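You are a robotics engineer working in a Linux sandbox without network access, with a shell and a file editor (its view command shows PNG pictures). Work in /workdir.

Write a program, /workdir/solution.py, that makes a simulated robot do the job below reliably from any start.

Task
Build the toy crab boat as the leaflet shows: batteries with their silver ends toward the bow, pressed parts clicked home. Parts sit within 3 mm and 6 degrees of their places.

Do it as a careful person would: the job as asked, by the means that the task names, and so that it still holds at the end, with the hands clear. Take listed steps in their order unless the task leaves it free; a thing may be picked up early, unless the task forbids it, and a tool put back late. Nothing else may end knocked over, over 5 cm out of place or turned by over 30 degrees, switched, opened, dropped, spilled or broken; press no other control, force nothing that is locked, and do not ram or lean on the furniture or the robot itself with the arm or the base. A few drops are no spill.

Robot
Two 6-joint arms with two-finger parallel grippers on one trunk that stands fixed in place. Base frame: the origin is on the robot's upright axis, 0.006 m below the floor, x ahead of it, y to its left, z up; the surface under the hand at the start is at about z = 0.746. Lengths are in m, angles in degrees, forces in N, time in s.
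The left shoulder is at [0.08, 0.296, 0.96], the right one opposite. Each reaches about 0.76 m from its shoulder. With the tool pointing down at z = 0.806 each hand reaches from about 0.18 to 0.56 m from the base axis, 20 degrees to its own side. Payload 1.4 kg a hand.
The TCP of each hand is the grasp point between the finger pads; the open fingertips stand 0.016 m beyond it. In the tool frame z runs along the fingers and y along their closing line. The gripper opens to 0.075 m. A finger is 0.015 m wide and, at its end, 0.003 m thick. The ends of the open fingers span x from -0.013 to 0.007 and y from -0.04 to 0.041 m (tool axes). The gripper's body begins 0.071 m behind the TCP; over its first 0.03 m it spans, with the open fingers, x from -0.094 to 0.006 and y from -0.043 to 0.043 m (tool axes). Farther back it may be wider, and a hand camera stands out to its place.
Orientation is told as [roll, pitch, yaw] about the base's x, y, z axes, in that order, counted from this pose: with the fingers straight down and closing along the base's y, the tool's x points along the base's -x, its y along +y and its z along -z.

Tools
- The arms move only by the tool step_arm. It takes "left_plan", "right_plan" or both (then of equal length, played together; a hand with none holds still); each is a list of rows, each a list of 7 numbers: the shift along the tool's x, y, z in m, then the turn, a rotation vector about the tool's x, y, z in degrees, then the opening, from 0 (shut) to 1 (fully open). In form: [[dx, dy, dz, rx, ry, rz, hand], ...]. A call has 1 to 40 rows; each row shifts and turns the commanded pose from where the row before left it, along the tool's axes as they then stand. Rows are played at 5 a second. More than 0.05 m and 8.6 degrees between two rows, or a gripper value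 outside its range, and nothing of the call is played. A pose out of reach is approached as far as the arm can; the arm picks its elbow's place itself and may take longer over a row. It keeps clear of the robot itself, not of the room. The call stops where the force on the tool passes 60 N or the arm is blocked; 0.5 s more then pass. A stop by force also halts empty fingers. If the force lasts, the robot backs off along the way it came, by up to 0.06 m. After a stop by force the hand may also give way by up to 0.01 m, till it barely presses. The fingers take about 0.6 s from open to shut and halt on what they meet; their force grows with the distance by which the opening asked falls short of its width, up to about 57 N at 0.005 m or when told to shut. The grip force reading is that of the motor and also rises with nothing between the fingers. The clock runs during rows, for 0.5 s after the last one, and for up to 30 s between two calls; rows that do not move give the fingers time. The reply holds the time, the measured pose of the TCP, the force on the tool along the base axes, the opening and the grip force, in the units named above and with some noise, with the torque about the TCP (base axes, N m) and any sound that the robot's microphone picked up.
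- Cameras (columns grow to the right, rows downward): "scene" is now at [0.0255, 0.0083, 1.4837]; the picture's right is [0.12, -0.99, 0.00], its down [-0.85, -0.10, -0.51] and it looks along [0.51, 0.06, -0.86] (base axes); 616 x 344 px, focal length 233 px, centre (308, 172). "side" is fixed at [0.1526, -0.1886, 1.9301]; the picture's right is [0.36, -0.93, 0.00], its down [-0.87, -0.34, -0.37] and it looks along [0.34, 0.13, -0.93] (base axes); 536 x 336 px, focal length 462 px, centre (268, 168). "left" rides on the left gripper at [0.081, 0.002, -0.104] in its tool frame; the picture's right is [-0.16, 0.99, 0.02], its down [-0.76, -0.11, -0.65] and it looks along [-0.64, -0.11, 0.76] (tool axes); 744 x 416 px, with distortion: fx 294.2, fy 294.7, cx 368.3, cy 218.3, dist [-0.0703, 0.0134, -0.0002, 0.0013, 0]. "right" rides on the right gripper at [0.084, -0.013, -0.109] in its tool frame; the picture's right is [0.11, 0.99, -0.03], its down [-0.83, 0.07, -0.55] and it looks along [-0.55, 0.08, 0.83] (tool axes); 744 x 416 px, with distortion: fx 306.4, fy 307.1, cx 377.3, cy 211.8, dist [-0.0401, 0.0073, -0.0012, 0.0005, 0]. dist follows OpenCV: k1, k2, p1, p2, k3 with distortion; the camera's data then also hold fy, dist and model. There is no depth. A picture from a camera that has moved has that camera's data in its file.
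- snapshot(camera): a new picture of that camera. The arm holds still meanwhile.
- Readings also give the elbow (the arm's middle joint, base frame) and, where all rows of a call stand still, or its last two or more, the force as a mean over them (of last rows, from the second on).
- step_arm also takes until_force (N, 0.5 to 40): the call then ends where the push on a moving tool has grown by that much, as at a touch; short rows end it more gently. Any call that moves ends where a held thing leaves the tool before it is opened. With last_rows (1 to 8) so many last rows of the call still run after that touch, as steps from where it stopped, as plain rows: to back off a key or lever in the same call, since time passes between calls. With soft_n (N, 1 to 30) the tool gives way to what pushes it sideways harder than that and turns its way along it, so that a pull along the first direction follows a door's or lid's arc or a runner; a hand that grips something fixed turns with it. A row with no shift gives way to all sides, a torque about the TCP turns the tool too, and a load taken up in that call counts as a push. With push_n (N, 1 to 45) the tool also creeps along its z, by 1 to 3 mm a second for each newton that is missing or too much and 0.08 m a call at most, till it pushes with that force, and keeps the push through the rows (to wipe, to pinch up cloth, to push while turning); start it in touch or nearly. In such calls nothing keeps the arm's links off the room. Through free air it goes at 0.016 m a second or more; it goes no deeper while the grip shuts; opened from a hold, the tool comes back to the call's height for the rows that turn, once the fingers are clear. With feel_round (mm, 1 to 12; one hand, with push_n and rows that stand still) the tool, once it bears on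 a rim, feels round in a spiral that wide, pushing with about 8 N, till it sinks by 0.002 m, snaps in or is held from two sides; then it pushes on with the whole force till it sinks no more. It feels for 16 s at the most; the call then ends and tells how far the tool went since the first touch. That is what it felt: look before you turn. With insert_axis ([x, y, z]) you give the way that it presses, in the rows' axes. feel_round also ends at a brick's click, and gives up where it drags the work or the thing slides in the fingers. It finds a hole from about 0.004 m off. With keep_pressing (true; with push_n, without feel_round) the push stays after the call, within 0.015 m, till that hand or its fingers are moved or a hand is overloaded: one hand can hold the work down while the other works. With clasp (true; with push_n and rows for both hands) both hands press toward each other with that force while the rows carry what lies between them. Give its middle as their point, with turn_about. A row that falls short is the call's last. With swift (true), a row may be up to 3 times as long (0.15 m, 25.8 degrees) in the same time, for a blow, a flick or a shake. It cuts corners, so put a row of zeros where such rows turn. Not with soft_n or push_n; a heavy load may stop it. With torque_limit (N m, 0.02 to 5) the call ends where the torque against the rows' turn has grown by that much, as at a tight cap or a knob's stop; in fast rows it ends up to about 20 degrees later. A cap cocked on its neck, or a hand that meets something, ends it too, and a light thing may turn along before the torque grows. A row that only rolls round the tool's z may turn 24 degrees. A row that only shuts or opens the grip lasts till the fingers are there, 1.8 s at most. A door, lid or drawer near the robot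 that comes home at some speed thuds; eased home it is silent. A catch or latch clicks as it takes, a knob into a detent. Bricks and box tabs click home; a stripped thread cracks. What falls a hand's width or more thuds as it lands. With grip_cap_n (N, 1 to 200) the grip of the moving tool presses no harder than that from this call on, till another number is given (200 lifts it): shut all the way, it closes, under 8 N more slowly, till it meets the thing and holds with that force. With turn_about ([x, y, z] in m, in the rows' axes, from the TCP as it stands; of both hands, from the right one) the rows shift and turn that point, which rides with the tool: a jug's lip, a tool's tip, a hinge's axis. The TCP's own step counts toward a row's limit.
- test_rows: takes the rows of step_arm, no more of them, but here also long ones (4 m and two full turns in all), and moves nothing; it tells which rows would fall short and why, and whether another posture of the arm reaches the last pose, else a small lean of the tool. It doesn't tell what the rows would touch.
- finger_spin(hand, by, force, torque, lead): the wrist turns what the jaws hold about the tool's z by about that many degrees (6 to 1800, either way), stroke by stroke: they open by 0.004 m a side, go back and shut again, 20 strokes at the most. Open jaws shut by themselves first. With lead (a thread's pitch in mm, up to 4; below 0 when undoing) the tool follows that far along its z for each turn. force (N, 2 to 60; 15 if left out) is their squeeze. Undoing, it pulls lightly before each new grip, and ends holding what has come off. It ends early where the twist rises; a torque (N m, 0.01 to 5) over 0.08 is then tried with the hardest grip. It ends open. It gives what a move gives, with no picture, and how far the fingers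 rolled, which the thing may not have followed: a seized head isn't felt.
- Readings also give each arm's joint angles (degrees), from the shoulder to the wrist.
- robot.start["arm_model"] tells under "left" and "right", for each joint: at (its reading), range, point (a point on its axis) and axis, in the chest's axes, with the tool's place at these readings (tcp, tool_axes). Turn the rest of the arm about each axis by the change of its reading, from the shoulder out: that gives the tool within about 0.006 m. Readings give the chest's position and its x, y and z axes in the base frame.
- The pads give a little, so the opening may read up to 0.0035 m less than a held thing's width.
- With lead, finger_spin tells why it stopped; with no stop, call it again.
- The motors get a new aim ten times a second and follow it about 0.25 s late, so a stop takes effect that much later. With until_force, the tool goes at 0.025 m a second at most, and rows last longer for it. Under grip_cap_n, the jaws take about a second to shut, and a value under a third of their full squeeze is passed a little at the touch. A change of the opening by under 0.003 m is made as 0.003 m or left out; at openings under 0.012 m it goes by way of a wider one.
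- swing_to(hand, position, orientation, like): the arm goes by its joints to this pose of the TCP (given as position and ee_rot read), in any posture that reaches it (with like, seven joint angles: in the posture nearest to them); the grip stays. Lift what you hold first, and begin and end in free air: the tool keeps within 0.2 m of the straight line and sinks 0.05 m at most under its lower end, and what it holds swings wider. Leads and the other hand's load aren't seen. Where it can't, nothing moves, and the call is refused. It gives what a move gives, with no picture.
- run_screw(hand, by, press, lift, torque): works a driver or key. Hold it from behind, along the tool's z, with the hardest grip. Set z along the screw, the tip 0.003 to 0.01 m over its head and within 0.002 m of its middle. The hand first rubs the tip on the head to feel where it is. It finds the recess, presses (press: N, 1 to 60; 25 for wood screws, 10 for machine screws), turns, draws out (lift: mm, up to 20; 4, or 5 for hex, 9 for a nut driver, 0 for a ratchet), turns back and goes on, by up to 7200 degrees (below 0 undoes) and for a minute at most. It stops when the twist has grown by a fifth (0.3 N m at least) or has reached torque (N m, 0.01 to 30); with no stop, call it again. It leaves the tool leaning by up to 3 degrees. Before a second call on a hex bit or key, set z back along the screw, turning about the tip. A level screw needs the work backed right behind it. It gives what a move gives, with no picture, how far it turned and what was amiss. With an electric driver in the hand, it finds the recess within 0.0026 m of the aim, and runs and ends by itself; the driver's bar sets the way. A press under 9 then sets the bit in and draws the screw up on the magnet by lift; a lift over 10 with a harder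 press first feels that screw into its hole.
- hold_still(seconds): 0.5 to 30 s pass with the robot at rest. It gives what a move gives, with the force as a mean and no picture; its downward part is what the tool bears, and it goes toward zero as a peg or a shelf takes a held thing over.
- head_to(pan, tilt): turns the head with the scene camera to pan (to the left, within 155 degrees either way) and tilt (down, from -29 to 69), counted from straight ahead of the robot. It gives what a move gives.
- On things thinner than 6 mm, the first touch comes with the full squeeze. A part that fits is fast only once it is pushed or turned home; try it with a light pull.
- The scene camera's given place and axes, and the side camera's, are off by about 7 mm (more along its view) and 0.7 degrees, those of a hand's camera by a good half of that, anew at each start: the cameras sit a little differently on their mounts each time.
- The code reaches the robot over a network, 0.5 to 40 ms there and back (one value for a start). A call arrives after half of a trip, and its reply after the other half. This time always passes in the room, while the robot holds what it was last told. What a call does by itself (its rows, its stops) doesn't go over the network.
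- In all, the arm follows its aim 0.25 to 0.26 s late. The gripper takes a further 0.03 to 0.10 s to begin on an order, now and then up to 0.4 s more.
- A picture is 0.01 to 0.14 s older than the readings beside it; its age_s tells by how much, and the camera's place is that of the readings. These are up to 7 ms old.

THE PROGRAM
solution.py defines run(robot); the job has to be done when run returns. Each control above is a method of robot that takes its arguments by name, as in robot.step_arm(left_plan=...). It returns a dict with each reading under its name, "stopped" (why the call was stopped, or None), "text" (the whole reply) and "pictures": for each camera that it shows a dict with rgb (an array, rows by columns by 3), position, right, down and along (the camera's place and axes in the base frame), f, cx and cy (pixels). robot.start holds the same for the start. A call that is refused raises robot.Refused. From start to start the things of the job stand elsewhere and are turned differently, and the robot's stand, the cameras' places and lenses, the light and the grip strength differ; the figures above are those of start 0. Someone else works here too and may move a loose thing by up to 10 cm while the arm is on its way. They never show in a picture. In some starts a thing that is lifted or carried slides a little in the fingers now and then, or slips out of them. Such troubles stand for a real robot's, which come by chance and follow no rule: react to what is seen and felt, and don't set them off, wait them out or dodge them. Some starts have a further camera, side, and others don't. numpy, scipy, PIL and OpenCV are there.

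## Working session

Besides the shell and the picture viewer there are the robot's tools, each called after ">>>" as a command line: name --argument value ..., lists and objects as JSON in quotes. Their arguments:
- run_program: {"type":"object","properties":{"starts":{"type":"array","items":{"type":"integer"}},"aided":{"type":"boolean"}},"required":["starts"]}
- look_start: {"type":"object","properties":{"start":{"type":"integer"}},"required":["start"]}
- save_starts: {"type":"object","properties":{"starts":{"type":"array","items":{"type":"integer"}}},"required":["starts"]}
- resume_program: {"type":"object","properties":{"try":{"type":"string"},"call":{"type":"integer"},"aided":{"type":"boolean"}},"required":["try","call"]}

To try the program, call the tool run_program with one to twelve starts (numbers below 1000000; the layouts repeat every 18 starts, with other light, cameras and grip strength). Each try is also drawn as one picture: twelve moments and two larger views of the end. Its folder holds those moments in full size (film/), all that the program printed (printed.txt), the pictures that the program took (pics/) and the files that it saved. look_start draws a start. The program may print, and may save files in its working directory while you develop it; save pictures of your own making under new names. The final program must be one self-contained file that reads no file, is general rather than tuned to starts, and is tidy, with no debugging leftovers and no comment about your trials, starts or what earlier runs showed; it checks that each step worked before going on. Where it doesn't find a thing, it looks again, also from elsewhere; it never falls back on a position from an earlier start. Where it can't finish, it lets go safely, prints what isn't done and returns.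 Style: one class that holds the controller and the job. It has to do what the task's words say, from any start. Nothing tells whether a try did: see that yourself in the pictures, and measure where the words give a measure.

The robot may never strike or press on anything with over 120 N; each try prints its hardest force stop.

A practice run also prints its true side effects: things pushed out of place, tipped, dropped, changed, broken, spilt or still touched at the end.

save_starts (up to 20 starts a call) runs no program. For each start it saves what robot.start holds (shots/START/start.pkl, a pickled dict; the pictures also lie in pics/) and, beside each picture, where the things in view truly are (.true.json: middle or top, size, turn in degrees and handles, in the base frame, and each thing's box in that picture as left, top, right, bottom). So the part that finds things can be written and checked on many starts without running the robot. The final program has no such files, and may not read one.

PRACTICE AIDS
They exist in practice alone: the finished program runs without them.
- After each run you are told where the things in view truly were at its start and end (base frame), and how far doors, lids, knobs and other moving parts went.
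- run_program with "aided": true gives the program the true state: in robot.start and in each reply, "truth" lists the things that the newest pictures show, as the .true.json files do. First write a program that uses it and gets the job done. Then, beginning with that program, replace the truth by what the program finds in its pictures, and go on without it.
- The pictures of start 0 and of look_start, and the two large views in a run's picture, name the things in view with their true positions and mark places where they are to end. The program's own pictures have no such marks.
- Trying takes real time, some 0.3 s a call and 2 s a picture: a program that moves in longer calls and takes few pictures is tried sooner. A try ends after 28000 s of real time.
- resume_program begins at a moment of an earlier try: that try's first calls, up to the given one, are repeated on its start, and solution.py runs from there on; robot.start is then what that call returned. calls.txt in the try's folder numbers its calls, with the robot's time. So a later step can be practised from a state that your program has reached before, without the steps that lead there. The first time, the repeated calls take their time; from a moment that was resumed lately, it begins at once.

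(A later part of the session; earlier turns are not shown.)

```bash
cd /workdir; cat src/40_edges.py src/45_find.py; cat dev/det.py dev/data.py
```

```text
# ---------------------------------------------------------------- fitting shapes to pictures

def tint(rgb, white):
    """Brightness, redness and yellowness of colours, where white is the table's colour."""
    red, green, blue = np.moveaxis(rgb / np.float32(white), -1, 0)
    total = red + green + blue + 0.3
    return np.stack([np.log(total / 3.3), (red - green) / total, ((red + green) / 2 - blue) / total], -1)


def paint_distance(tints, paints):
    """Squared distance of tints from paints, in units of each paint's spread."""
    table = np.array(list(PAINTS.values()), np.float32)
    hue = unit(table[:, 1:3] + 1e-6).astype(np.float32)[paints]
    off, spread = tints - table[paints, :3], table[paints, 3:]
    return ((off[..., 0] / spread[..., 0]) ** 2 + (dot(off[..., 1:], hue) / spread[..., 1]) ** 2
            + ((off[..., 1] * hue[..., 1] - off[..., 2] * hue[..., 0]) / spread[..., 2]) ** 2)


def cast(eye, ways, bodies):
    """What rays from one point meet first: its distance, normal, paint and the body's index (-1 for none)."""
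    nearness, normal = np.full(len(ways), 1e-6), np.zeros((len(ways), 3))
    paint, owner = np.zeros(len(ways), int), np.full(len(ways), -1)
    for number, body in enumerate(bodies):
        mesh, rot = body.mesh, body.pose[:3, :3]
        origin = (eye - body.pose[:3, 3]) @ rot
        toward = mesh.middle - origin
        reach = toward @ toward - mesh.radius ** 2
        rays = np.flatnonzero(ways @ (rot @ toward) > np.sqrt(reach)) if reach > 0 else np.arange(len(ways))
        if not len(rays):
            continue
        corners = mesh.corners - origin
        height = dot(mesh.normals, corners[mesh.faces[:, 0]])
        front = np.flatnonzero(height < -1e-6)
        if not len(front):
            continue
        triangles, local = corners[mesh.faces[front].T], (ways[rays] @ rot).astype(np.float32)
        near = local @ (mesh.normals[front] / height[front, None]).T.astype(np.float32)
        for side in unit(np.cross(triangles, triangles[[1, 2, 0]])).astype(np.float32):
            near *= local @ side.T <= 1e-6
        face = near.argmax(1)
        near = near[np.arange(len(rays)), face]
        closer = near > nearness[rays]
        rays, face = rays[closer], front[face[closer]]
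        nearness[rays], normal[rays], paint[rays], owner[rays] = near[closer], mesh.normals[face] @ rot.T, mesh.paints[face], number
    return 1 / nearness, normal, paint, owner


def visible_edges(view, body, scene, most=260):
    """Points along the edges of a body that should show in a picture, with the paints on their two sides."""
    mesh, to_camera, eye = body.mesh, inverse(view.pose) @ body.pose, view.pose[:3, 3]
    corners = carry(to_camera, mesh.corners)
    facing = (dot(mesh.normals @ to_camera[:3, :3].T, corners[mesh.faces[:, 0]]) < 0)[mesh.beside].sum(1)
    chosen = (facing == 1) | (mesh.marked & (facing == 2))
    edges = mesh.edges[chosen]
    a, b = corners[edges.T]
    run = np.cumsum(np.r_[0, length(unit(a) - unit(b)) * view.focal[0]])
    steps = np.arange(0.7, run[-1], max(2.0, run[-1] / most))
    edge = np.searchsorted(run, steps) - 1
    share = (steps - run[edge]) / np.diff(run)[edge]
    points, along = a[edge] + share[:, None] * (b - a)[edge], unit(b - a)[edge]
    kept = np.flatnonzero((points[:, 2] > 25) & in_picture(view, to_pixels(view, points), 4))
    points, along = points[kept], along[kept]
    sight, aside = unit(points), unit(np.cross(points, along)) / view.focal[0]
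    ways = unit(sight + np.array([0, -1.3, 1.3])[:, None, None] * aside).reshape(-1, 3) @ view.pose[:3, :3].T
    reach, normal, paint, _ = (np.reshape(x, (3, len(points)) + x.shape[1:]) for x in cast(eye, ways, scene + view.robot))
    shows = (paint[1] != paint[2]) | (dot(normal[1], normal[2]) < 0.85)
    own = mesh.paints[mesh.beside[chosen][edge[kept]]]
    shows &= (facing[chosen][edge[kept]] == 1) | (np.sort(own, 1) == np.sort(paint[1:].T, 1)).all(1)
    shows &= (reach[0] > length(points) - 0.5) & (paint != PAINT["robot"]).all(0)
    return Record(points=carry(inverse(to_camera), points[shows]), along=along[shows] @ to_camera[:3, :3],
                  paints=paint[1:, shows].T, ends=edges[edge[kept[shows]]], share=share[kept[shows]])


def edge_candidates(view, place, edges, reach):
    """Searches the picture across each edge point: the search lines, and where and how well edges fit on them."""
    to_camera = inverse(view.pose) @ place
    pixels = to_pixels(view, carry(to_camera, edges.points))
    along = unit(to_pixels(view, carry(to_camera, edges.points + 0.05 * edges.along)) - pixels)
    across = along[:, ::-1] * (-1, 1)
    steps = np.arange(-2 * int(reach) - 5, 2 * int(reach) + 6) / 2
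    line = pixels[:, None] + steps[:, None] * across[:, None]
    colour = sum(sample(view.rgb, line + offset * along[:, None]).astype(np.float32) for offset in (-1, 0, 1)) / 3
    slope = length(colour[:, 4:] + colour[:, 3:-1] - colour[:, 1:-3] - colour[:, :-4]) / 3
    before, peak, after = slope[:, :-2], slope[:, 1:-1], slope[:, 2:]
    tints = tint(colour, view.white)
    worth = (peak > before) * (peak >= after) * peak ** 2 / (peak ** 2 + 64)
    for side, part in enumerate((tints[:, :-6], tints[:, 6:])):
        worth = worth * (0.1 + 0.9 / (1 + (paint_distance(part, edges.paints[:, side, None]) / 12) ** 2))
    offset = steps[3:-3] + np.clip((after - before) / np.maximum(2 * (2 * peak - before - after), 1e-3), -1, 1) / 2
    best = np.argsort(-worth, 1)[:, :4]
    return across, dot(pixels, across)[:, None] + np.take_along_axis(offset, best, 1), np.take_along_axis(worth, best, 1)


def edge_errors(line, blur):
    """For each edge point: how far off the picture's edge is, its weight, its fit, and its gradient in space."""
    view = line.view
    local = carry(inverse(view.pose) @ line.body.pose, line.edges.points * line.stretch)
    probes = dot(to_pixels(view, local + np.vstack([np.zeros(3), 0.01 * np.eye(3)])[:, None]), line.across)
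    off = line.spots - probes[0][:, None]
    like = line.worth * np.exp(-0.5 * (off / blur) ** 2)
    total = like.sum(1)
    return (like * off).sum(1) / (total + 1e-9), total / (total + 0.25), like.max(1), local, 100 * (probes[1:] - probes[0]).T


def fit_edges(views, scene, thing=None, spread=None, anchors=(), carrier=None, reaches=(6, 3), stretch=1e-6):
    """Moves a thing, and the cameras by their slack, till the edges of the thing and the anchors meet the pictures'.

    spread is the covariance of the thing's pose, about its middle and along its own axes; it counts from the
    carrier, if that is the view of the hand that holds it. Gives how well the edges fit, for each body."""
    bodies = ([thing] if thing else []) + list(anchors)
    size, grown = 7 + 6 * len(views), 1.0
    prior, moved = np.eye(size), np.zeros(size)
    prior[6:, 6:] = np.diag(np.concatenate([[stretch]] + [view.slack for view in views]) ** -2)
    if thing:
        prior[:6, :6], pivot = np.linalg.inv(spread), shift(*thing.mesh.middle)
    for reach in reaches:
        lines = []
        for (number, view), body in itertools.product(enumerate(views), bodies):
            edges = visible_edges(view, body, scene, 900 if body.mesh.radius > 90 else 260)
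            if len(edges.points) > 3:
                edges.points = edges.points * (grown if body is thing else 1)
                across, spots, worth = edge_candidates(view, body.pose, edges, reach)
                lines.append(Record(view=view, column=7 + 6 * number, body=body, edges=edges, across=across,
                                    spots=spots, worth=worth, stretch=1.0))
        for blur in np.geomspace(max(reach / 2, 1), max(reach / 5, 0.7), 5):
            normal, pull = prior.copy(), -prior @ moved
            for line in lines:
                line.error, line.weight, line.fit, local, gradient = edge_errors(line, blur)
                rows = np.zeros((len(local), size))
                riders = [(line.column, line.view.pose, -1)]
                if line.body is thing:
                    riders += [(0, thing.pose @ pivot, 1)]
                    riders += [(7 + 6 * n, view.pose, 1) for n, view in enumerate(views) if view is carrier]
                    rows[:, 6] = dot(gradient, local - carry(inverse(line.view.pose), thing.pose[:3, 3]))
                for column, frame, sign in riders:
                    into = inverse(frame) @ line.view.pose
                    push = sign * gradient @ into[:3, :3].T
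                    rows[:, column:column + 6] += np.hstack([push, np.cross(carry(into, local), push)])
                weight = line.weight / blur ** 2 / (1 + line.weight.sum() / 150)
                normal, pull = normal + rows.T @ (rows * weight[:, None]), pull + rows.T @ (weight * line.error)
            change = np.linalg.solve(normal, pull)
            moved += change
            if thing:
                thing.pose, grown = thing.pose @ pivot @ nudge(change[:6]) @ inverse(pivot), grown * (1 + change[6])
            for line in lines:
                line.stretch *= 1 + change[6] * (line.body is thing)
            for view, step in zip(views, nudge(change[7:].reshape(-1, 6))):
                if view is carrier:
                    thing.pose = view.pose @ step @ inverse(view.pose) @ thing.pose
                view.pose = view.pose @ step
    fits = [np.concatenate([[]] + [line.fit for line in lines if line.body is body]) for body in bodies]
    return Record(scores=[fit.sum() / (len(fit) + 5) for fit in fits], counts=[len(fit) for fit in fits],
                  spread=np.linalg.inv(normal)[:6, :6], grown=grown, lines=lines)


def upright_spread(place, level, height, lean, swing):
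    """A pose's covariance along its own axes, from spreads that are given about the room's vertical."""
    into = np.kron(np.eye(2), place[:3, :3].T)
    return into @ np.diag([level, level, height, *np.radians([lean, lean, swing])]) ** 2 @ into.T
# ---------------------------------------------------------------- finding things

# From here on places count from the table: z is 0 on its top, while x and y are about those of the robot.
TABLE = Record(kind="table", mesh=mesh_of([block("table", 500, -50, 900, 1700, -20, -4)]), pose=np.eye(4))
SHADES = np.stack(np.meshgrid(*[np.arange(2, 256, 4, dtype=np.float32)] * 3, indexing="ij"), -1).reshape(-1, 3)


def grid(low, high, step, z=0.0):
    x, y = np.meshgrid(np.arange(low[0], high[0], step), np.arange(low[1], high[1], step), indexing="ij")
    return np.stack([x, y, 0.0 * x + z], -1)


def plane_pose(points, share):
    """The nearly level plane that has the given share of the points below it."""
    rows = np.c_[points[:, :2] - (500, 0), np.ones(len(points))]
    plane = np.array([0, 0, np.quantile(points[:, 2], share)])
    for blur in np.geomspace(15, 4, 60):
        off = points[:, 2] - rows @ plane
        weight = np.where(off > 0, share, 1 - share) / np.maximum(abs(off), 0.2) / (1 + (off / blur / 2) ** 4)
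        plane = np.linalg.solve(rows.T @ (rows * weight[:, None]) + np.diag([300, 300, 0]), rows.T @ (weight * points[:, 2]))
    return shift(500, 0, plane[2]) @ nudge([0, 0, 0, plane[1], -plane[0], 0]) @ shift(-500)


def find_leaflet(marks, rng):
    """The leaning board behind the work, as a solid wedge, from the marks of its print."""
    marks = marks[(abs(marks[:, 0] - 800) < 260) & (abs(marks[:, 1]) < 750) & (abs(marks[:, 2] - 170) < 160)]
    if len(marks) < 20:
        return None
    a, b, c = marks[rng.integers(len(marks), size=(3, 600))]
    normals = unit(np.cross(b - a, c - a))
    on = (abs(normals @ marks.T - dot(normals, a)[:, None]) < 3) & (abs(abs(normals[:, 2:]) - 0.5) < 0.25)
    sheet = marks[on[on.sum(1).argmax()]]
    if len(sheet) < 20:
        return None
    normal = np.linalg.svd(sheet - sheet.mean(0), full_matrices=False)[2][2]
    normal *= np.sign(normal[2])
    back = -unit(normal * (1, 1, 0))
    place = pose(at=back * (normal @ sheet.mean(0)) / (normal @ back)) @ turn(Z, heading(back))
    along = np.sort(carry(inverse(place), sheet)[:, 1])
    along = max(np.split(along, np.flatnonzero(np.diff(along) > 70) + 1), key=len)
    lean = 310 * normal[2] / length(normal[:2])
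    wedge = slab("any", [(0, 0), (lean + 30, 0), (lean + 30, 310), (lean, 310)], -along[-1] - 25, 25 - along[0], ALONG_Y)
    return Record(kind="leaflet", mesh=mesh_of([wedge]), pose=place)


def silhouette(view, bodies):
    """The pixels that bodies cover."""
    mask = np.zeros(view.rgb.shape[:2], np.uint8)
    for body in bodies:
        into = inverse(view.pose) @ body.pose
        corners = carry(into, body.mesh.corners)
        faces = body.mesh.faces
        faces = faces[(dot(body.mesh.normals @ into[:3, :3].T, corners[faces[:, 0]]) < 0) & (corners[faces, 2] > 2).all(1)]
        for triangle in np.round(to_pixels(view, corners)).astype(np.int32)[faces]:
            cv2.fillConvexPoly(mask, triangle, 1)
    return cv2.dilate(mask, np.ones((5, 5), np.uint8)) > 0


def in_sight(view, points, bodies, border=4):
    """Which points a picture shows, with none of the bodies and nothing of the robot in front of them."""
    local = carry(inverse(view.pose), points)
    seen = (local[:, 2] > 30) & in_picture(view, to_pixels(view, local), border)
    eye = view.pose[:3, 3]
    seen[seen] = cast(eye, unit(points[seen] - eye), bodies + view.robot)[0] > length(local[seen]) - 1
    return seen


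def table_white(views):
    """The table's colour in one camera's pictures."""
    points = grid((330, -550), (700, 450), 15).reshape(-1, 3)
    colours = np.vstack([sample(view.rgb, to_pixels(view, carry(inverse(view.pose), points)))[in_sight(view, points, [])]
                         for view in views]).astype(float)
    return np.median(colours[colours.min(1) > 0.72 * colours.max(1)], 0)


def paint_odds(white):
    """For each paint and colour, the log odds against the table, against the big things, and on the robot."""
    tints = tint(SHADES, white)
    odds = np.array([np.exp(-0.5 * paint_distance(tints, number)) / np.prod(paint[3:], dtype=np.float32) + 25
                     for number, paint in enumerate(PAINTS.values())])
    table = odds[PAINT["table"]]
    kit = sum(share * odds[PAINT[name]] for name, share in
              (("wood", .6), ("slipway", .1), ("table", .1), ("brown", .1), ("blue", .05), ("black", .05)))
    return np.hstack([np.log(odds / (0.5 * table)), np.log(odds / kit), 0 * odds[:, :1]]).clip(-3, 3)


def index_colours(view, backdrop):
    """Notes for each pixel its column in paint_odds."""
    code = (view.rgb >> 2).astype(np.int32) @ np.int32([4096, 64, 1]) + len(SHADES) * silhouette(view, backdrop)
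    code[silhouette(view, view.robot)] = code[[0, -1]] = code[:, [0, -1]] = 2 * len(SHADES)
    view.code = code.astype(np.int32)


def paint_votes(view, local, paints):
    rows, columns = view.code.shape
    pixels = (to_pixels(view, local) + 0.5).astype(np.int32)
    return view.odds[paints, view.code[pixels[..., 1].clip(0, rows - 1), pixels[..., 0].clip(0, columns - 1)]]


def bare_share(views, points, bodies):
    """For each point, the share of its pictures in which it has the table's colour; nan where none shows it."""
    bare, total = np.zeros(len(points)), np.zeros(len(points))
    for view in views:
        seen = in_sight(view, points, bodies)
        local = carry(inverse(view.pose), points[seen])
        tints = tint(sample(view.rgb, to_pixels(view, local)), view.white)
        bare[seen] += ((tints[:, 0] > -0.4) & (length(tints[:, 1:]) < 0.035)) / length(local) ** 2
        total[seen] += 1 / length(local) ** 2
    return bare / np.where(total > 0, total, np.nan)


def find_table_top(views):
    """The corners of the table's top."""
    points = grid((100, -1000), (1000, 900), 10)
    bare = bare_share(views, points.reshape(-1, 3), []).reshape(points.shape[:2]) > 0.7
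    patches = ndimage.label(ndimage.binary_opening(bare, iterations=2))[0]
    sizes = np.bincount(patches.ravel()) * (np.arange(patches.max() + 1) > 0)
    inner = np.bincount(patches[(abs(points[..., 0] - 550) < 200) & (abs(points[..., 1] + 50) < 450)], minlength=len(sizes))
    return cv2.boxPoints(cv2.minAreaRect(np.float32(points[((sizes > 0) & (inner > 100))[patches], :2]))).astype(float)


def inside(corners, points):
    """How far points lie inside a convex outline."""
    sides = unit(np.roll(corners, -1, 0) - corners)[:, ::-1] * (-1, 1)
    sides *= np.sign(dot(sides, corners.mean(0) - corners))[:, None]
    return (points[..., :2] @ sides.T - dot(sides, corners)).min(-1)


def ground_under(points, bodies):
    """The height of the highest surface over each point, and the index of its body."""
    heights, owners = np.zeros(len(points)), np.full(len(points), -1)
    for number, body in enumerate(bodies):
        eye = carry(body.pose, body.mesh.middle) + 4000 * Z
        ways = unit(points * (1, 1, 0) + 20 * Z - eye)
        tops = eye[2] + ways[:, 2] * cast(eye, ways, [body])[0]
        owners[tops > heights] = number
        heights = np.maximum(heights, tops)
    return heights, owners


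def view_ranks(views, points, bodies, count):
    """For each view and point, whether it is among the nearest so many views that show the point."""
    far = np.array([np.where(in_sight(view, points, bodies, 8), length(points - view.pose[:3, 3]), np.inf)
                    for view in views])
    return (far.argsort(0).argsort(0) < count) & np.isfinite(far)


def nearest_views(views, point, bodies, count):
    return [view for view, good in zip(views, view_ranks(views, point[None], bodies, count)[:, 0]) if good]


def colour_score(views, chosen, mesh, poses, count):
    """The area of pictures that a shape explains, weighted by odds, for groups of poses and their chosen views."""
    points, faces = surface_points(mesh, count)
    normals, paints = mesh.normals[faces], mesh.paints[faces]
    score = np.zeros(poses.shape[:2])
    for view, groups in zip(views, chosen):
        if groups.any():
            into = (inverse(view.pose) @ poses[groups]).astype(np.float32)
            local = np.float32(points) @ into[..., :3, :3].swapaxes(-1, -2) + into[..., None, :3, 3]
            facing = -(unit(into[..., None, :3, 3]) @ into[..., :3, :3] @ normals.T)[..., 0, :]
            score[groups] += dot(np.maximum(facing, 0), paint_votes(view, local, paints))
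    return score * mesh.areas.sum() / count / np.maximum(chosen.sum(0), 1)[:, None]


def likely_poses(views, thing, spots, bodies, rests, rng, count=8, lean=0):
    """The poses over the spots in which the thing's colours best match the pictures, and their scores."""
    mesh, big = thing.mesh, thing.mesh.radius > 60
    chosen = view_ranks(views, spots + 10 * Z, bodies, 6 if big else 4)
    yaws = turn(Z, np.arange(0, 360, 10 if big else 20))
    starts = []
    for rest in rests:
        poses = pose(at=spots)[:, None] @ (yaws @ rest)
        score = colour_score(views, chosen, mesh, poses, 120 if big else 60)
        for _ in range(count):
            spot, yaw = np.unravel_index(score.argmax(), score.shape)
            starts.append((score[spot, yaw], spot, poses[spot, yaw]))
            near = length(spots - spots[spot]) < min(mesh.radius, 40)
            others = sum(length(spots[s] - spots[spot]) < mesh.radius for _, s, _ in starts[-count:])
            score[np.ix_(near, (apart(yaws, yaws[yaw])[1] < 45) | (others > 3))] = -np.inf
    starts = sorted(starts, key=lambda start: -start[0])[:2 * count]
    poses, chosen = np.array([start[2] for start in starts]), chosen[:, [start[1] for start in starts]]
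    for size in (1, 0.6, 0.4, 0.25):
        steps = rng.normal(size=(40, 6)) * size * [3 + 3 * big, 3 + 3 * big, lean / 4, *np.radians([lean, lean, 10 - 5 * big])]
        steps[0] = 0
        middles = pose(at=carry(poses, mesh.middle))
        tries = middles[:, None] @ nudge(steps) @ (inverse(middles) @ poses)[:, None]
        score = colour_score(views, chosen, mesh, tries, 400 if big else 250)
        poses, score = tries[np.arange(len(tries)), score.argmax(1)], score.max(1)
    order = np.argsort(-score)
    return poses[order], score[order]


def copies(views):
    return [Record(**vars(view)) for view in views]


def find_thing(views, thing, spots, scene, rests, rng, lean=0, stretch=1e-6):
    """The best of a thing's likely poses, fitted to the pictures' edges, or None."""
    if not len(spots):
        return None
    big, best = thing.mesh.radius > 90, None
    poses, scores = likely_poses(views, thing, spots, scene, rests, rng, 3 if big else 6, lean)
    for place, colour in zip(poses, scores):
        if colour < 0.4 * scores[0] or colour <= 0:
            break
        trial = Record(mesh=thing.mesh, pose=place)
        near = copies(nearest_views(views, carry(place, thing.mesh.middle) + 3 * Z, scene, 10 if big else 6))
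        raised = carry(place, thing.mesh.corners)[:, 2].min() > 2
        spread = upright_spread(place, 10 if big else 4, 3, max(lean, 6 if raised else 1), 15)
        fit = fit_edges(near, scene + [trial, TABLE], trial, spread, reaches=(20, 12, 6, 3) if big else (6, 3), stretch=stretch)
        merit = fit.scores[0] * colour ** 0.3
        if not best or merit > best.merit:
            best = Record(pose=trial.pose, merit=merit, score=fit.scores[0], colour=colour, grown=fit.grown)
    return best


def open_spots(views, top, scene, low, high, step):
    """Places on the table or the rack where the pictures show something that isn't known yet."""
    points = grid(low, high, step)
    flat = points.reshape(-1, 3)
    heights, owners = ground_under(flat, scene)
    on_rack = np.array([body.kind == "rack" for body in scene] + [False])[owners]
    usable = ((heights < 10) & ~np.array([body.kind == "deck" for body in scene] + [False])[owners] | on_rack)
    usable &= inside(top, flat) > 0
    flat[:, 2] = np.where(on_rack, np.minimum(heights, 7), heights)
    covered = np.zeros(len(flat), bool)
    covered[usable] = bare_share(views, flat[usable] + 4 * Z, scene) < 0.4
    covered = ndimage.binary_dilation(covered.reshape(points.shape[:2])).ravel()
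    return flat[covered & usable]
from vis import *
def relevel(D,L):
    I=inverse(L)
    for v in D.V:
        v.pose=I@v.pose
        for b in v.robot: b.pose=I@b.pose
    for b in D.things: b.pose=I@b.pose
    D.P=carry(I,D.P);D.level=D.level@L
def detect(n):
    D=load(n);t0=time.time();D.V=V=prep(D);D.things=scene=[];D.level=np.eye(4);rng=np.random.default_rng(0);P=D.P
    relevel(D,plane_pose(P[(abs(P[:,0]-520)<230)&(abs(P[:,1]+50)<520)&(abs(P[:,2]-750)<45)],.04))
    for h in SIDE:
        w=table_white([v for v in V if v.hand==h]);o=paint_odds(w)
        for v in V:
            if v.hand==h: v.white,v.odds=w,o
    D.top=top=find_table_top(V);scene.append(find_leaflet(D.P,rng));s=1.;out='';gs=[]
    for k in('hull','deck','rack'):
        for v in V: index_colours(v,scene[1:])
        b=new_thing(k,s);f=find_thing(V,b,open_spots(V,top,scene,top.min(0),(800,top[:,1].max()),12),scene,b.rests[:1],rng,stretch=.06 if k=='hull' else .02 if k=='deck' else 1e-6)
        s*=f.grown;b=new_thing(k,s);b.pose=f.pose;b.f=f;scene.append(b);gs.append(s/D.s)
    relevel(D,plane_pose(np.vstack([carry(b.pose,[[-80,0,0],[80,0,0],[0,30,0],[0,-30,0]]) for b in scene[1:]]),.5));t1=time.time()
    for v in V: index_colours(v,scene[1:])
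    spots=open_spots(V,top,scene,top.min(0),(850,top[:,1].max()),4);ns=len(spots)
    for k in list(DESIGNS)[3:]:
      for i in range(1+(k in('creel','battery'))):
        b=new_thing(k,s);R=b.rests[:3] if k in('rudder','mast','red light','green light') else b.rests[:1]
        f=find_thing(V,b,spots,scene,R,rng);b.pose=f.pose;b.f=f;scene.append(b)
        spots=spots[cKDTree(carry(b.pose,np.vstack([surface_points(b.mesh,600)[0]*[a,a,1] for a in(1,.6,.2)]))*[1,1,.3]).query(spots)[0]>6]
    _,T,P=pickle.load(open(logdir(n)+'/poses.pkl','rb'))
    for b in scene[1:]:
        e=[(length(carry(inverse(D.level)@p,b.mesh.middle)-carry(b.pose,b.mesh.middle)),apart(inverse(D.level)@p,b.pose@lookalikes(b,2))[1].min()) for k,p in P if k==b.kind]
        if (e and (min(e)[0]>2.5 or min(e)[1]>6)) or b.f.score<.45: out+=' | %s %.2f c%.0f %s'%(b.kind,b.f.score,b.f.colour,np.round(min(e),0) if e else '')
    print(n,'t %.0f %.0f'%(t1-t0,time.time()-t1),'s %.3f %.3f'%tuple(gs[:2]),ns,out,flush=True)
    pickle.dump(Record(s=s,level=D.level,top=top,leaflet=scene[0],P=[(b.kind,b.pose,b.f.score,b.f.colour) for b in scene[1:]]),open(logdir(n)+'/det.pkl','wb'))
if __name__=='__main__':
    cv2.setNumThreads(1)
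    for n in sys.argv[1:]: detect(n)
import os;os.environ.setdefault('OPENBLAS_NUM_THREADS','1')
import sys;sys.path.insert(0,'/workdir/dev')
from lib import *
import kin0,pickle,glob,time
from mont import mont
np.set_printoptions(precision=2,suppress=True,linewidth=220)
def logdir(s): return '/workdir/runs/008_start9' if s=='c' else glob.glob(f'/workdir/runs/01[234]_start{s}')[0]
def views_of(L):
    V=[];mount={}
    for l in L:
        v=new_view(l['pic']);r=l['read'];v.hand=l['cam'] if l['cam'] in SIDE else None;v.arms={};v.tag=l['tag'];v.truth=l['truth']
        for h in SIDE:
            T=pose(kin0.rpy(*r[h+'_ee_rot']),1e3*np.array(r[h+'_position']));q=kin0.canon(h,r[h+'_joint angles'])
            F=arm_frames(arm_root(h),q);J=jacobian(F,F[6,:3,3]);e=np.r_[T[:3,3]-F[6,:3,3],six_of(T@inverse(F[6]))[3:]];w=np.array([10]*3+[1000]*3)
            q=q+np.linalg.lstsq(np.r_[J*w[:,None],np.eye(6)/.04],np.r_[e*w,np.zeros(6)],rcond=None)[0]
            v.arms[h]=Record(joints=q,lean=np.tanh((kin0.ik(h,*l['cmd'][h])[0]-q)/.3),opening=1e3*r[h+'_opening'])
            if h==v.hand: mount.setdefault(h,[]).append(six_of(inverse(tool_pose(arm_root(h),q))@v.pose))
        V.append(v)
    return V,{h:nudge(np.mean(m,0)) for h,m in mount.items()},mount
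def predictor(V,mount):
    base=np.array([v.pose for v in V]);I={h:[i for i,v in enumerate(V) if v.hand==h] for h in SIDE}
    Q={h:np.array([V[i].arms[h].joints for i in I[h]]) for h in SIDE};Ln={h:np.array([V[i].arms[h].lean for i in I[h]]) for h in SIDE}
    def predict(f):
        out=base.copy()
        for h,g in zip(SIDE,f.reshape(2,-1,6)): out[I[h]]=tool_pose(arm_root(h)@nudge(g[4]),true_joints(Q[h],Ln[h],g))@mount[h]@nudge(g[3])
        return out
    return predict
if __name__=='__main__':
  cv2.setNumThreads(1)
  for s in sys.argv[1:]:
    t=time.time();V,mount,mm=views_of(pickle.load(open(logdir(s)+'/log.pkl','rb')) if s!='c' else pickle.load(open(logdir(9)+'/log.pkl','rb'))+pickle.load(open(logdir(s)+'/log.pkl','rb'))[2:95])
    masks={h:1-cv2.dilate((np.percentile([v.rgb.max(2) for v in V if v.hand==h],80,axis=0)<110).astype(np.uint8),np.ones((13,13))) for h in SIDE}
    f=logdir(s)+'/sight.pkl'
    if not os.path.exists(f): pickle.dump(track_marks(V,[find_marks(v,masks.get(v.hand)) for v in V]),open(f,'wb'))
    S=pickle.load(open(f,'rb'));t1=time.time();pr=predictor(V,mount)
    faults,C,P,share=bundle_adjust(V,S,pr);d,a=apart(pr(faults),C)
    print(s,len(S[0]),'min',np.bincount(S[0]).min(),'fit %.2f'%share,'res mm %.2f %.2f deg %.3f %.3f'%(np.median(d[1:]),d[1:].max(),np.median(a[1:]),a[1:].max()),'t %.0f %.0f'%(t1-t,time.time()-t1),flush=True)
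    for v,c in zip(V,C):
        v.pose=c
        for h,g in zip(SIDE,faults): v.arms[h].frames=arm_frames(arm_root(h)@nudge(g[4]),true_joints(v.arms[h].joints,v.arms[h].lean,g))
    pickle.dump(Record(V=V,mount=mount,faults=faults,P=P),open(logdir(s)+'/cal.pkl','wb'))
def load(s):
    D=pickle.load(open(logdir(s)+'/cal.pkl','rb'));tr={}
    for v in D.V[:33]:
        for t in v.truth or []: tr[(t['name'],tuple(np.round(t['centre'],2)))]=t
    D.truth=list(tr.values());d=[t for t in D.truth if t['name']=='boat deck'][0];D.s=max(d['size'])/.36
    D.z=np.median([1e3*(t['centre'][2]-t['size'][2]/2) for t in D.truth]);return D
```

```bash
cd /workdir; cat dev/vis.py dev/showdet.py dev/sub.py dev/mont.py; cat solution.py; cat dev/kin0.py
```

```text
from data import *
import lib,copy
KIND={'boat hull':'hull','parts board':'rack','ballast bar':'ballast','boat motor':'motor','battery':'battery','boat rudder':'rudder','boat deck':'deck','toy creel':'creel','winch drum':'drum','fish hatch':'hatch','boat mast':'mast','life ring':'ring','wheelhouse':'wheelhouse','cabin roof':'roof','red side light':'red light','green side light':'green light','smoke stack':'stack'}
def solids(k,ns=vars(lib)): return ns['light_shape'](k.split()[0]+' lamp') if 'light' in k else ns[k+'_shape']()
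def table(z): return Record(kind='table',mesh=mesh_of([block('table',500,-50,900,1700,-20,-6)]),pose=shift(z=z) if np.isscalar(z) else z)
def crop(v,at,size,n,bodies,scene,dots=True,aspect=1.):
    a=np.array(at)-v.pose[:3,3];d=length(a);a=a/d;r=unit(np.cross(a,Z));h=int(n*aspect);w=Record(pose=pose(np.stack([r,np.cross(a,r),a],1),v.pose[:3,3]),focal=np.ones(2)*n*d/size,centre=np.array([n/2,h/2]),dist=np.zeros(5))
    y,x=np.mgrid[:h,:n];P=np.stack([(x-n/2)/w.focal[0],(y-h/2)/w.focal[0],1+0*x],-1);uv=to_pixels(v,carry(inverse(v.pose)@w.pose,P)).astype(np.float32)
    im=cv2.remap(v.rgb,uv,None,cv2.INTER_CUBIC);im=(255*(im/255)**.8).astype(np.uint8)
    for b in bodies if dots else []:
        for p in to_pixels(w,carry(inverse(w.pose)@b.pose,visible_edges(v,b,scene,3000).points)):
            if abs(p).max()<5000: cv2.circle(im,(int(p[0]*16),int(p[1]*16)),11,(0,255,255),-1,cv2.LINE_AA,4)
    return im
def best_views(V,at,k,rad=20):
    r=[]
    for i,v in enumerate(V):
        L=carry(inverse(v.pose),at)
        if L[2]>20 and in_picture(v,to_pixels(v,L),300*rad/L[2]) and cast(v.pose[:3,3],unit(at-v.pose[:3,3])[None],v.robot)[0][0]>length(L): r.append((length(L),i))
    return [V[i] for _,i in sorted(r)[:k]]

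def prep(D):
    V=D.V[1:];g=np.stack(np.meshgrid(np.arange(330,700,15),np.arange(-550,450,15),[D.z]),-1).reshape(-1,3)
    for v in V:
        v.slack=np.array([.2]*3+[.0006]*3);v.robot=[b for h,a in v.arms.items() for b in arm_bodies(a.frames,a.opening,D.mount[h],h==v.hand)]
    for h in SIDE:
        c=[]
        for v in V:
            if v.hand==h:
                L=carry(inverse(v.pose),g);uv=to_pixels(v,L);c.append(sample(v.rgb,uv)[(L[:,2]>0)&in_picture(v,uv)&(cast(v.pose[:3,3],unit(g-v.pose[:3,3]),v.robot)[3]<0)])
        c=np.vstack(c).astype(float);w=np.median(c[c.min(1)>.75*c.max(1)],0)
        for v in V:
            if v.hand==h: v.white=w
    return V
def world(n):
    D=load(n);D.V=prep(D);s,D.T,P=pickle.load(open(logdir(n)+'/poses.pkl','rb'));D.things=[Record(kind=k,mesh=mesh_of(solids(k),s),pose=p) for k,p in P];D.scene=D.things+[table(D.T)];D.n=n;return D
def store(D): pickle.dump((D.s,D.T,[(b.kind,b.pose) for b in D.things]),open(logdir(D.n)+'/poses.pkl','wb'))
from det import *
def mosaic(V,scene,top=None,res=2.,z=5,lo=(170,-780),hi=(900,660)):
    x,y=np.meshgrid(np.arange(hi[0],lo[0],-res),np.arange(hi[1],lo[1],-res),indexing='ij');P=np.stack([x,y,0*x+z],-1);S=[]
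    for v in V:
        L=carry(inverse(v.pose),P);uv=to_pixels(v,L);ok=in_picture(v,uv)&(L[...,2]>20)&(sample(silhouette(v,v.robot).astype(np.uint8),uv)==0)&(length(L)<520)
        S.append(np.where(ok[...,None],sample(v.rgb,uv),np.nan).astype(np.float32))
    S=np.sort(S,0);n=(~np.isnan(S)).sum(0);im=np.nan_to_num(np.take_along_axis(S,(n//2)[None],0)[0]).astype(np.uint8);px=lambda p:np.int32(np.c_[hi[1]-p[:,1],hi[0]-p[:,0]]/res)
    if top is not None: cv2.polylines(im,[px(top)],True,(255,0,255))
    for b in scene:
        cv2.polylines(im,[cv2.convexHull(px(carry(b.pose,b.mesh.corners)))],True,(0,0,255));cv2.putText(im,b.kind[:3],tuple(px(b.pose[None,:3,3])[0]+8),0,.35,(0,0,255))
    return im
if __name__=='__main__':
  ims=[]
  for n in sys.argv[1:]:
    D=load(n);D.V=prep(D);R=pickle.load(open(logdir(n)+'/det.pkl','rb'));D.things=[];D.level=np.eye(4);relevel(D,R.level)
    im=mosaic(D.V,[R.leaflet]+[Record(kind=k,pose=p,mesh=mesh_of(solids(k),R.s)) for k,p,*_ in R.P],R.top);cv2.putText(im,n,(5,25),0,.9,(255,255,0),2);ims.append(im)
  mont(ims,2,False,out='/workdir/dev/v.png')
def sub(f,*pairs):
    f='/workdir/'+f;s=open(f).read()
    for a,b in zip(pairs[::2],pairs[1::2]):
        if isinstance(a,tuple):
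            i=s.index(a[0]);j=s.index(a[1],i+1) if a[1] else len(s);s=s[:i]+b+s[j:]
        else:
            assert a in s,(f,a);s=s.replace(a,b)
    open(f,'w').write(s)
import sys
from PIL import Image
def mont(files,cols=2,rot=True,scale=1,out='dev/v.png',crop=None):
    ims=[Image.open(f).convert('RGB') if isinstance(f,str) else Image.fromarray(f) for f in files]
    if rot: ims=[m.rotate(180) for m in ims]
    if crop: ims=[m.crop(crop) for m in ims]
    ims=[m.resize((int(m.width*scale),int(m.height*scale)),Image.BICUBIC) for m in ims]
    w=max(m.width for m in ims);h=max(m.height for m in ims)
    W=Image.new('RGB',(w*cols,h*((len(ims)+cols-1)//cols)))
    for i,m in enumerate(ims): W.paste(m,((i%cols)*w,(i//cols)*h))
    W.save(out)
if __name__=='__main__':
    import argparse
    a=argparse.ArgumentParser();a.add_argument('f',nargs='+');a.add_argument('-c',type=int,default=2);a.add_argument('-r',action='store_true');a.add_argument('-s',type=float,default=1);a.add_argument('-o',default='/workdir/dev/v.png');a.add_argument('-k',default=None)
    a=a.parse_args();mont(a.f,a.c,a.r,a.s,a.o,tuple(map(int,a.k.split(','))) if a.k else None)
import sys;sys.path.insert(0,'/workdir/dev')
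from kin0 import *
S=[[45, 20, 100, 80, -35, 55], [10, 40, 60, 75, -40, 85], [40, -5, 105, 70, -30, 105], [10, 10, 110, 50, -35, 105], [-45, 20, 85, 80, 35, 100], [-30, 15, 115, -10, 30, 105], [-25, 25, 90, 0, -5, 55],[-45,30,65,80,0,10], [-15, 25, 95, 80, 40, -55], [-50, 10, 115, 60, 45, -85], [-30, -5, 130, 30, 45, -95], [15, -15, 130, 35, 30, -110], [15, 35, 80, 50, 40, -105], [15, 45, 55, 70, 30, -110], [-25, 40, 40, 80, -10, -80],[10,35,60,80,0,0]]
def run(robot):
    x = X(robot);m=lambda h,q:np.array(q)*[SG[h],1,1,1,SG[h],SG[h]];pk=[40,-10,90,70,0,0]
    pickle.dump(robot.start,open('start.pkl','wb'))
    for h in SG: x.jmove(h,*fk(h,m(h,pk)),g=0.0,hold=0)
    x.last=robot.head_to(pan=0,tilt=58);x.snap('scene')
    for h in SG:
        for q in S:
            x.jmove(h,*fk(h,m(h,q)),hold=3);x.snap(h)
        x.jmove(h,*fk(h,m(h,pk)),hold=0)
    x.save()
import numpy as np, pickle, time, os, cv2
from scipy.spatial.transform import Rotation as Rot
np.set_printoptions(precision=4,suppress=True,linewidth=200)
DOWN = np.diag([-1.0, 1.0, -1.0])
def rpy(r, p, y): return Rot.from_euler('xyz', [r, p, y], degrees=True).as_matrix() @ DOWN
SG={'left':1,'right':-1}
def ik(h,p,R):
    """canonical joints (deg): yaw,q2,q3,q4,roll5,spin6 ; margin"""
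    p=np.asarray(p,float);R=np.asarray(R)
    z=R[...,:,2];x=R[...,:,0]
    W=p-0.1663*z-0.044*x-np.array([0.06,0.3*SG[h],0.96])
    a=np.arctan2(W[...,1],W[...,0]);c,s=np.cos(a),np.sin(a)
    r=np.hypot(W[...,0],W[...,1])
    zr=z[...,0]*c+z[...,1]*s; zn=-z[...,0]*s+z[...,1]*c
    ph=np.arctan2(-zr,-z[...,2]); q5=np.arcsin(np.clip(zn,-1,1))
    r4=r+0.074*np.sin(ph)-0.02; z4=W[...,2]+0.074*np.cos(ph)
    D=np.hypot(r4,z4);L1=0.264;L2=np.hypot(.245,.06)
    e=np.arccos(np.clip((D*D-L1*L1-L2*L2)/(2*L1*L2),-1,1))
    q2=np.arctan2(r4,z4)-np.arctan2(L2*np.sin(e),L1+L2*np.cos(e))
    q3=e+np.arctan2(.06,.245)
    q4=ph-q2-q3+np.pi
    ax=np.stack([np.cos(ph)*c,np.cos(ph)*s,-np.sin(ph)],-1)
    ay=np.cross(-z,ax)
    q6=np.arctan2(-(x*ay).sum(-1),-(x*ax).sum(-1))
    q=np.degrees(np.stack([a,q2,q3,q4,q5,q6],-1))
    ok=(D<L1+L2-0.006)&(abs(q[...,3])<85)&(abs(q[...,4])<80)&(abs(q[...,5])<114)&(q[...,1]<114)&(q[...,1]>-60)&(q[...,2]<165)
    return q,ok
def rx(a):c,s=np.cos(a),np.sin(a);return np.array([[1,0,0],[0,c,-s],[0,s,c]])
def ry(a):c,s=np.cos(a),np.sin(a);return np.array([[c,0,s],[0,1,0],[-s,0,c]])
def rz(a):c,s=np.cos(a),np.sin(a);return np.array([[c,-s,0],[s,c,0],[0,0,1]])
def fk(h,q):
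    q=np.radians(q);p=np.array([0.06,0.3*SG[h],0.96]);R=rz(q[0]);p=p+R@[.02,0,0]
    R=R@ry(q[1]);p=p+R@[0,0,.264];R=R@ry(q[2]-np.pi/2);p=p+R@[.245,0,.06];R=R@ry(q[3]-np.pi/2);p=p+R@[0,0,-.074]
    R=R@rx(q[4])@rz(q[5]);p=p+R@[-.044,0,-.1663]
    return p,R@DOWN
def canon(h,j):
    s=SG[h];return np.array([-s*j[0],j[1],j[3],j[4],s*(j[5]-90),s*j[6]])
def ray(c,uv):
    K=np.array([[c['f'],0,c['cx']],[0,c.get('fy',c['f']),c['cy']],[0,0,1]])
    n=cv2.undistortPoints(np.array(uv,float).reshape(-1,1,2),K,np.array(c.get('dist',np.zeros(5)),float)).reshape(-1,2)
    return n[:,:1]*c['right']+n[:,1:]*c['down']+np.array(c['along'])
def onz(c,uv,z):
    d=ray(c,uv);return c['position']+d*((z-c['position'][2])/d[:,2:])
class X:
    def __init__(s, robot):
        s.r = robot; s.last = robot.start
        s.cmd = {h: s.pose(h) for h in SG}
        s.log = [];s.cam={};s.g={h:1.0 for h in SG};s.verbose=False
        for h in SG:
            c=robot.start['pictures'][h];p,R=s.pose(h)
            s.cam[h]=(R.T@(c['position']-p),R.T@np.stack([c['right'],c['down'],c['along']],1))
    def pose(s, h):
        return np.array(s.last[h + '_position']), rpy(*s.last[h + '_ee_rot'])
    def play(s,h,poses,g=None,hold=0,**kw):
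        if g is not None: s.g[h]=g
        g=s.g[h]
        p0,R0=s.cmd[h];rows=[]
        for p,R in poses:
            rows.append([*map(float,R0.T@(p-p0)),*map(float,np.degrees(Rot.from_matrix(R0.T@R).as_rotvec())),g]);p0,R0=p,R
        rows += [[0, 0, 0, 0, 0, 0, g]] * hold
        t = time.time()
        for i in range(0,len(rows),40):
            s.last = s.r.step_arm(**{h + '_plan': rows[i:i+40]}, **kw)
            for l in s.last['text'].split('\n'):
                if not l.startswith(('t:','left_','right_','chest','head pan')) and 'joints allow' not in l: print('  !',l)
        s.cmd[h] = (p, R)
        q, Q = s.pose(h)
        if s.verbose: print(h, 'n', len(rows), 'cmd', p.round(4), 'err', ((q - p) * 1000).round(1), np.degrees(Rot.from_matrix(Q @ R.T).as_rotvec()).round(1), 'dq',(canon(h,s.last[h+'_joint angles'])-ik(h,p,R)[0]).round(2),'F', s.last[h + '_contact_force'], s.last['stopped'], 't', s.last['t'], 'real %.1f' % (time.time() - t))
    def move(s, h, p, R, g=None, step=0.04, hold=0, **kw):
        p0, R0 = s.cmd[h]; p = np.array(p, float)
        rv = Rot.from_matrix(R0.T @ R).as_rotvec()
        n = max(1, int(np.ceil(np.linalg.norm(p - p0) / step)), int(np.ceil(np.degrees(np.linalg.norm(rv)) / 8)))
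        s.play(h,[(p0+(p-p0)*i/n,R0 @ Rot.from_rotvec(rv * i / n).as_matrix()) for i in range(1,n+1)],g,hold,**kw)
    def jmove(s,h,p,R,g=None,hold=2,**kw):
        q0=ik(h,*s.cmd[h])[0];q1,ok=ik(h,p,R)
        assert ok,(p,q1)
        for n in range(1,100):
            P=[fk(h,q0+(q1-q0)*i/n) for i in range(n+1)]
            if all(np.linalg.norm(a[0]-b[0])<.045 and Rot.from_matrix(a[1].T@b[1]).magnitude()<np.radians(8) for a,b in zip(P,P[1:])): break
        s.play(h,P[1:],g,hold,**kw)
    def snap(s, c, tag=''):
        r = s.r.snapshot(camera=c)
        s.log.append(dict(cam=c,tag=tag,pic=r['pictures'][c],truth=r.get('truth'),read={k: v for k, v in s.last.items() if k not in('pictures','truth')},cmd=dict(s.cmd)))
        return r
    def save(s):
        pickle.dump(s.log, open('log.pkl', 'wb'))
    def views(s,h,T,dists,clear,n=200000,seed=0,box=(-.6,.6,-.5,-.05)):
        """reachable tool poses that see T; clear(points)->bool"""
        rng=np.random.default_rng(seed);pc,Rc=s.cam[h]
        R=Rot.random(n,random_state=seed).as_matrix()
        d=np.stack([rng.uniform(box[0],box[1],n),rng.uniform(box[2],box[3],n),np.ones(n)],1);d/=np.linalg.norm(d,axis=1)[:,None]
        dist=rng.uniform(*dists,n)
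        v=np.einsum('nij,nj->ni',R,d@Rc.T)
        p=T-v*dist[:,None]-R@pc
        q,ok=ik(h,p,R)
        pts=np.array([[0,.045,.016],[0,-.045,.016],[-.095,.05,-.07],[-.095,-.05,-.07],[.11,.03,-.09],[.11,-.03,-.09],[-.044,0,-.2]])
        W=p[:,None]+np.einsum('nij,kj->nki',R,pts)
        ok&=clear(W).all(1)&(abs(q[:,4])<60)
        return p[ok],R[ok],v[ok],dist[ok],q[ok]
HP=np.array([[0,.045,.016],[0,-.045,.016],[-.095,.05,-.07],[-.095,-.05,-.07],[.11,.03,-.09],[.11,-.03,-.09],[-.044,0,-.2],[-.08,0,-.2],[0,0,-.07]])
def safe_go(x,h,p,R,clear):
    def okpath(a,b):
        q0,o0=ik(h,*a);q1,o1=ik(h,*b)
        if not o1: return False
        for t in np.linspace(0,1,25):
            pp,RR=fk(h,q0+(q1-q0)*t)
            if not clear(pp+HP@RR.T+[0,0,.008]).all(): return False
        return True
    a=x.cmd[h]
    if okpath(a,(p,R)): x.jmove(h,p,R);return True
    q0=ik(h,*a)[0];q1=ik(h,p,R)[0]
    for l in (8,16,24,32):
        dq=np.array([0,-l,0,0,0,0]);W=[a,fk(h,q0+dq),fk(h,q1+dq),(p,R)]
        if all(okpath(u,v) for u,v in zip(W,W[1:])):
            for k,w in enumerate(W[1:]): x.jmove(h,*w,hold=2*(k==2))
            return True
    return False
def survey(x,h,T,k,dists,clear,tag,seed=0,vz=-.3):
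    p,R,v,d,q=x.views(h,np.array(T),dists,clear,n=100000,seed=seed,box=(-.4,.4,-.45,-.1))
    m=(v[:,2]<vz)&(abs(q[:,4])<45);p,R,v,d,q=p[m],R[m],v[m],d[m],q[m]
    if not len(p): print('none',tag);return
    ch=[int(np.argmin(d+.3*v[:,2]))]
    while len(ch)<k:
        ch.append(int(np.argmax(np.min(np.linalg.norm(v[:,None]-v[ch],axis=2),1)-4*d)))
    for i in sorted(ch,key=lambda i:q[i,5]):
        if safe_go(x,h,p[i],R[i],clear): x.snap(h,tag)
        else: print('skip',tag)
def all_truth(r):
    return r['truth']
def safe_go(x,h,p,R,clear):
    def okpath(q0,q1):
        for t in np.linspace(0,1,20)[1:-1]:
            pp,RR=fk(h,q0+(q1-q0)*t)
            if not clear(pp+HP@RR.T+[0,0,.004]).all(): return False
        return True
    q0=ik(h,*x.cmd[h])[0];q1=ik(h,p,R)[0]
    if okpath(q0,q1): x.jmove(h,p,R,hold=3);return True
    rng=np.random.default_rng(0)
    for k in range(600):
        a=q0+[0,-1,0,0,0,0]*np.array(k/20)+rng.normal(size=6)*k/40;b=q1+[0,-1,0,0,0,0]*np.array(k/20)+rng.normal(size=6)*k/40
        if min(a[2],b[2])>33 and ik(h,*fk(h,a))[1] and ik(h,*fk(h,b))[1] and okpath(q0,a) and okpath(b,q1) and okpath(a,b):
            x.jmove(h,*fk(h,a),hold=0);x.jmove(h,*fk(h,b),hold=0);x.jmove(h,p,R,hold=3)
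            return True
    return False
```

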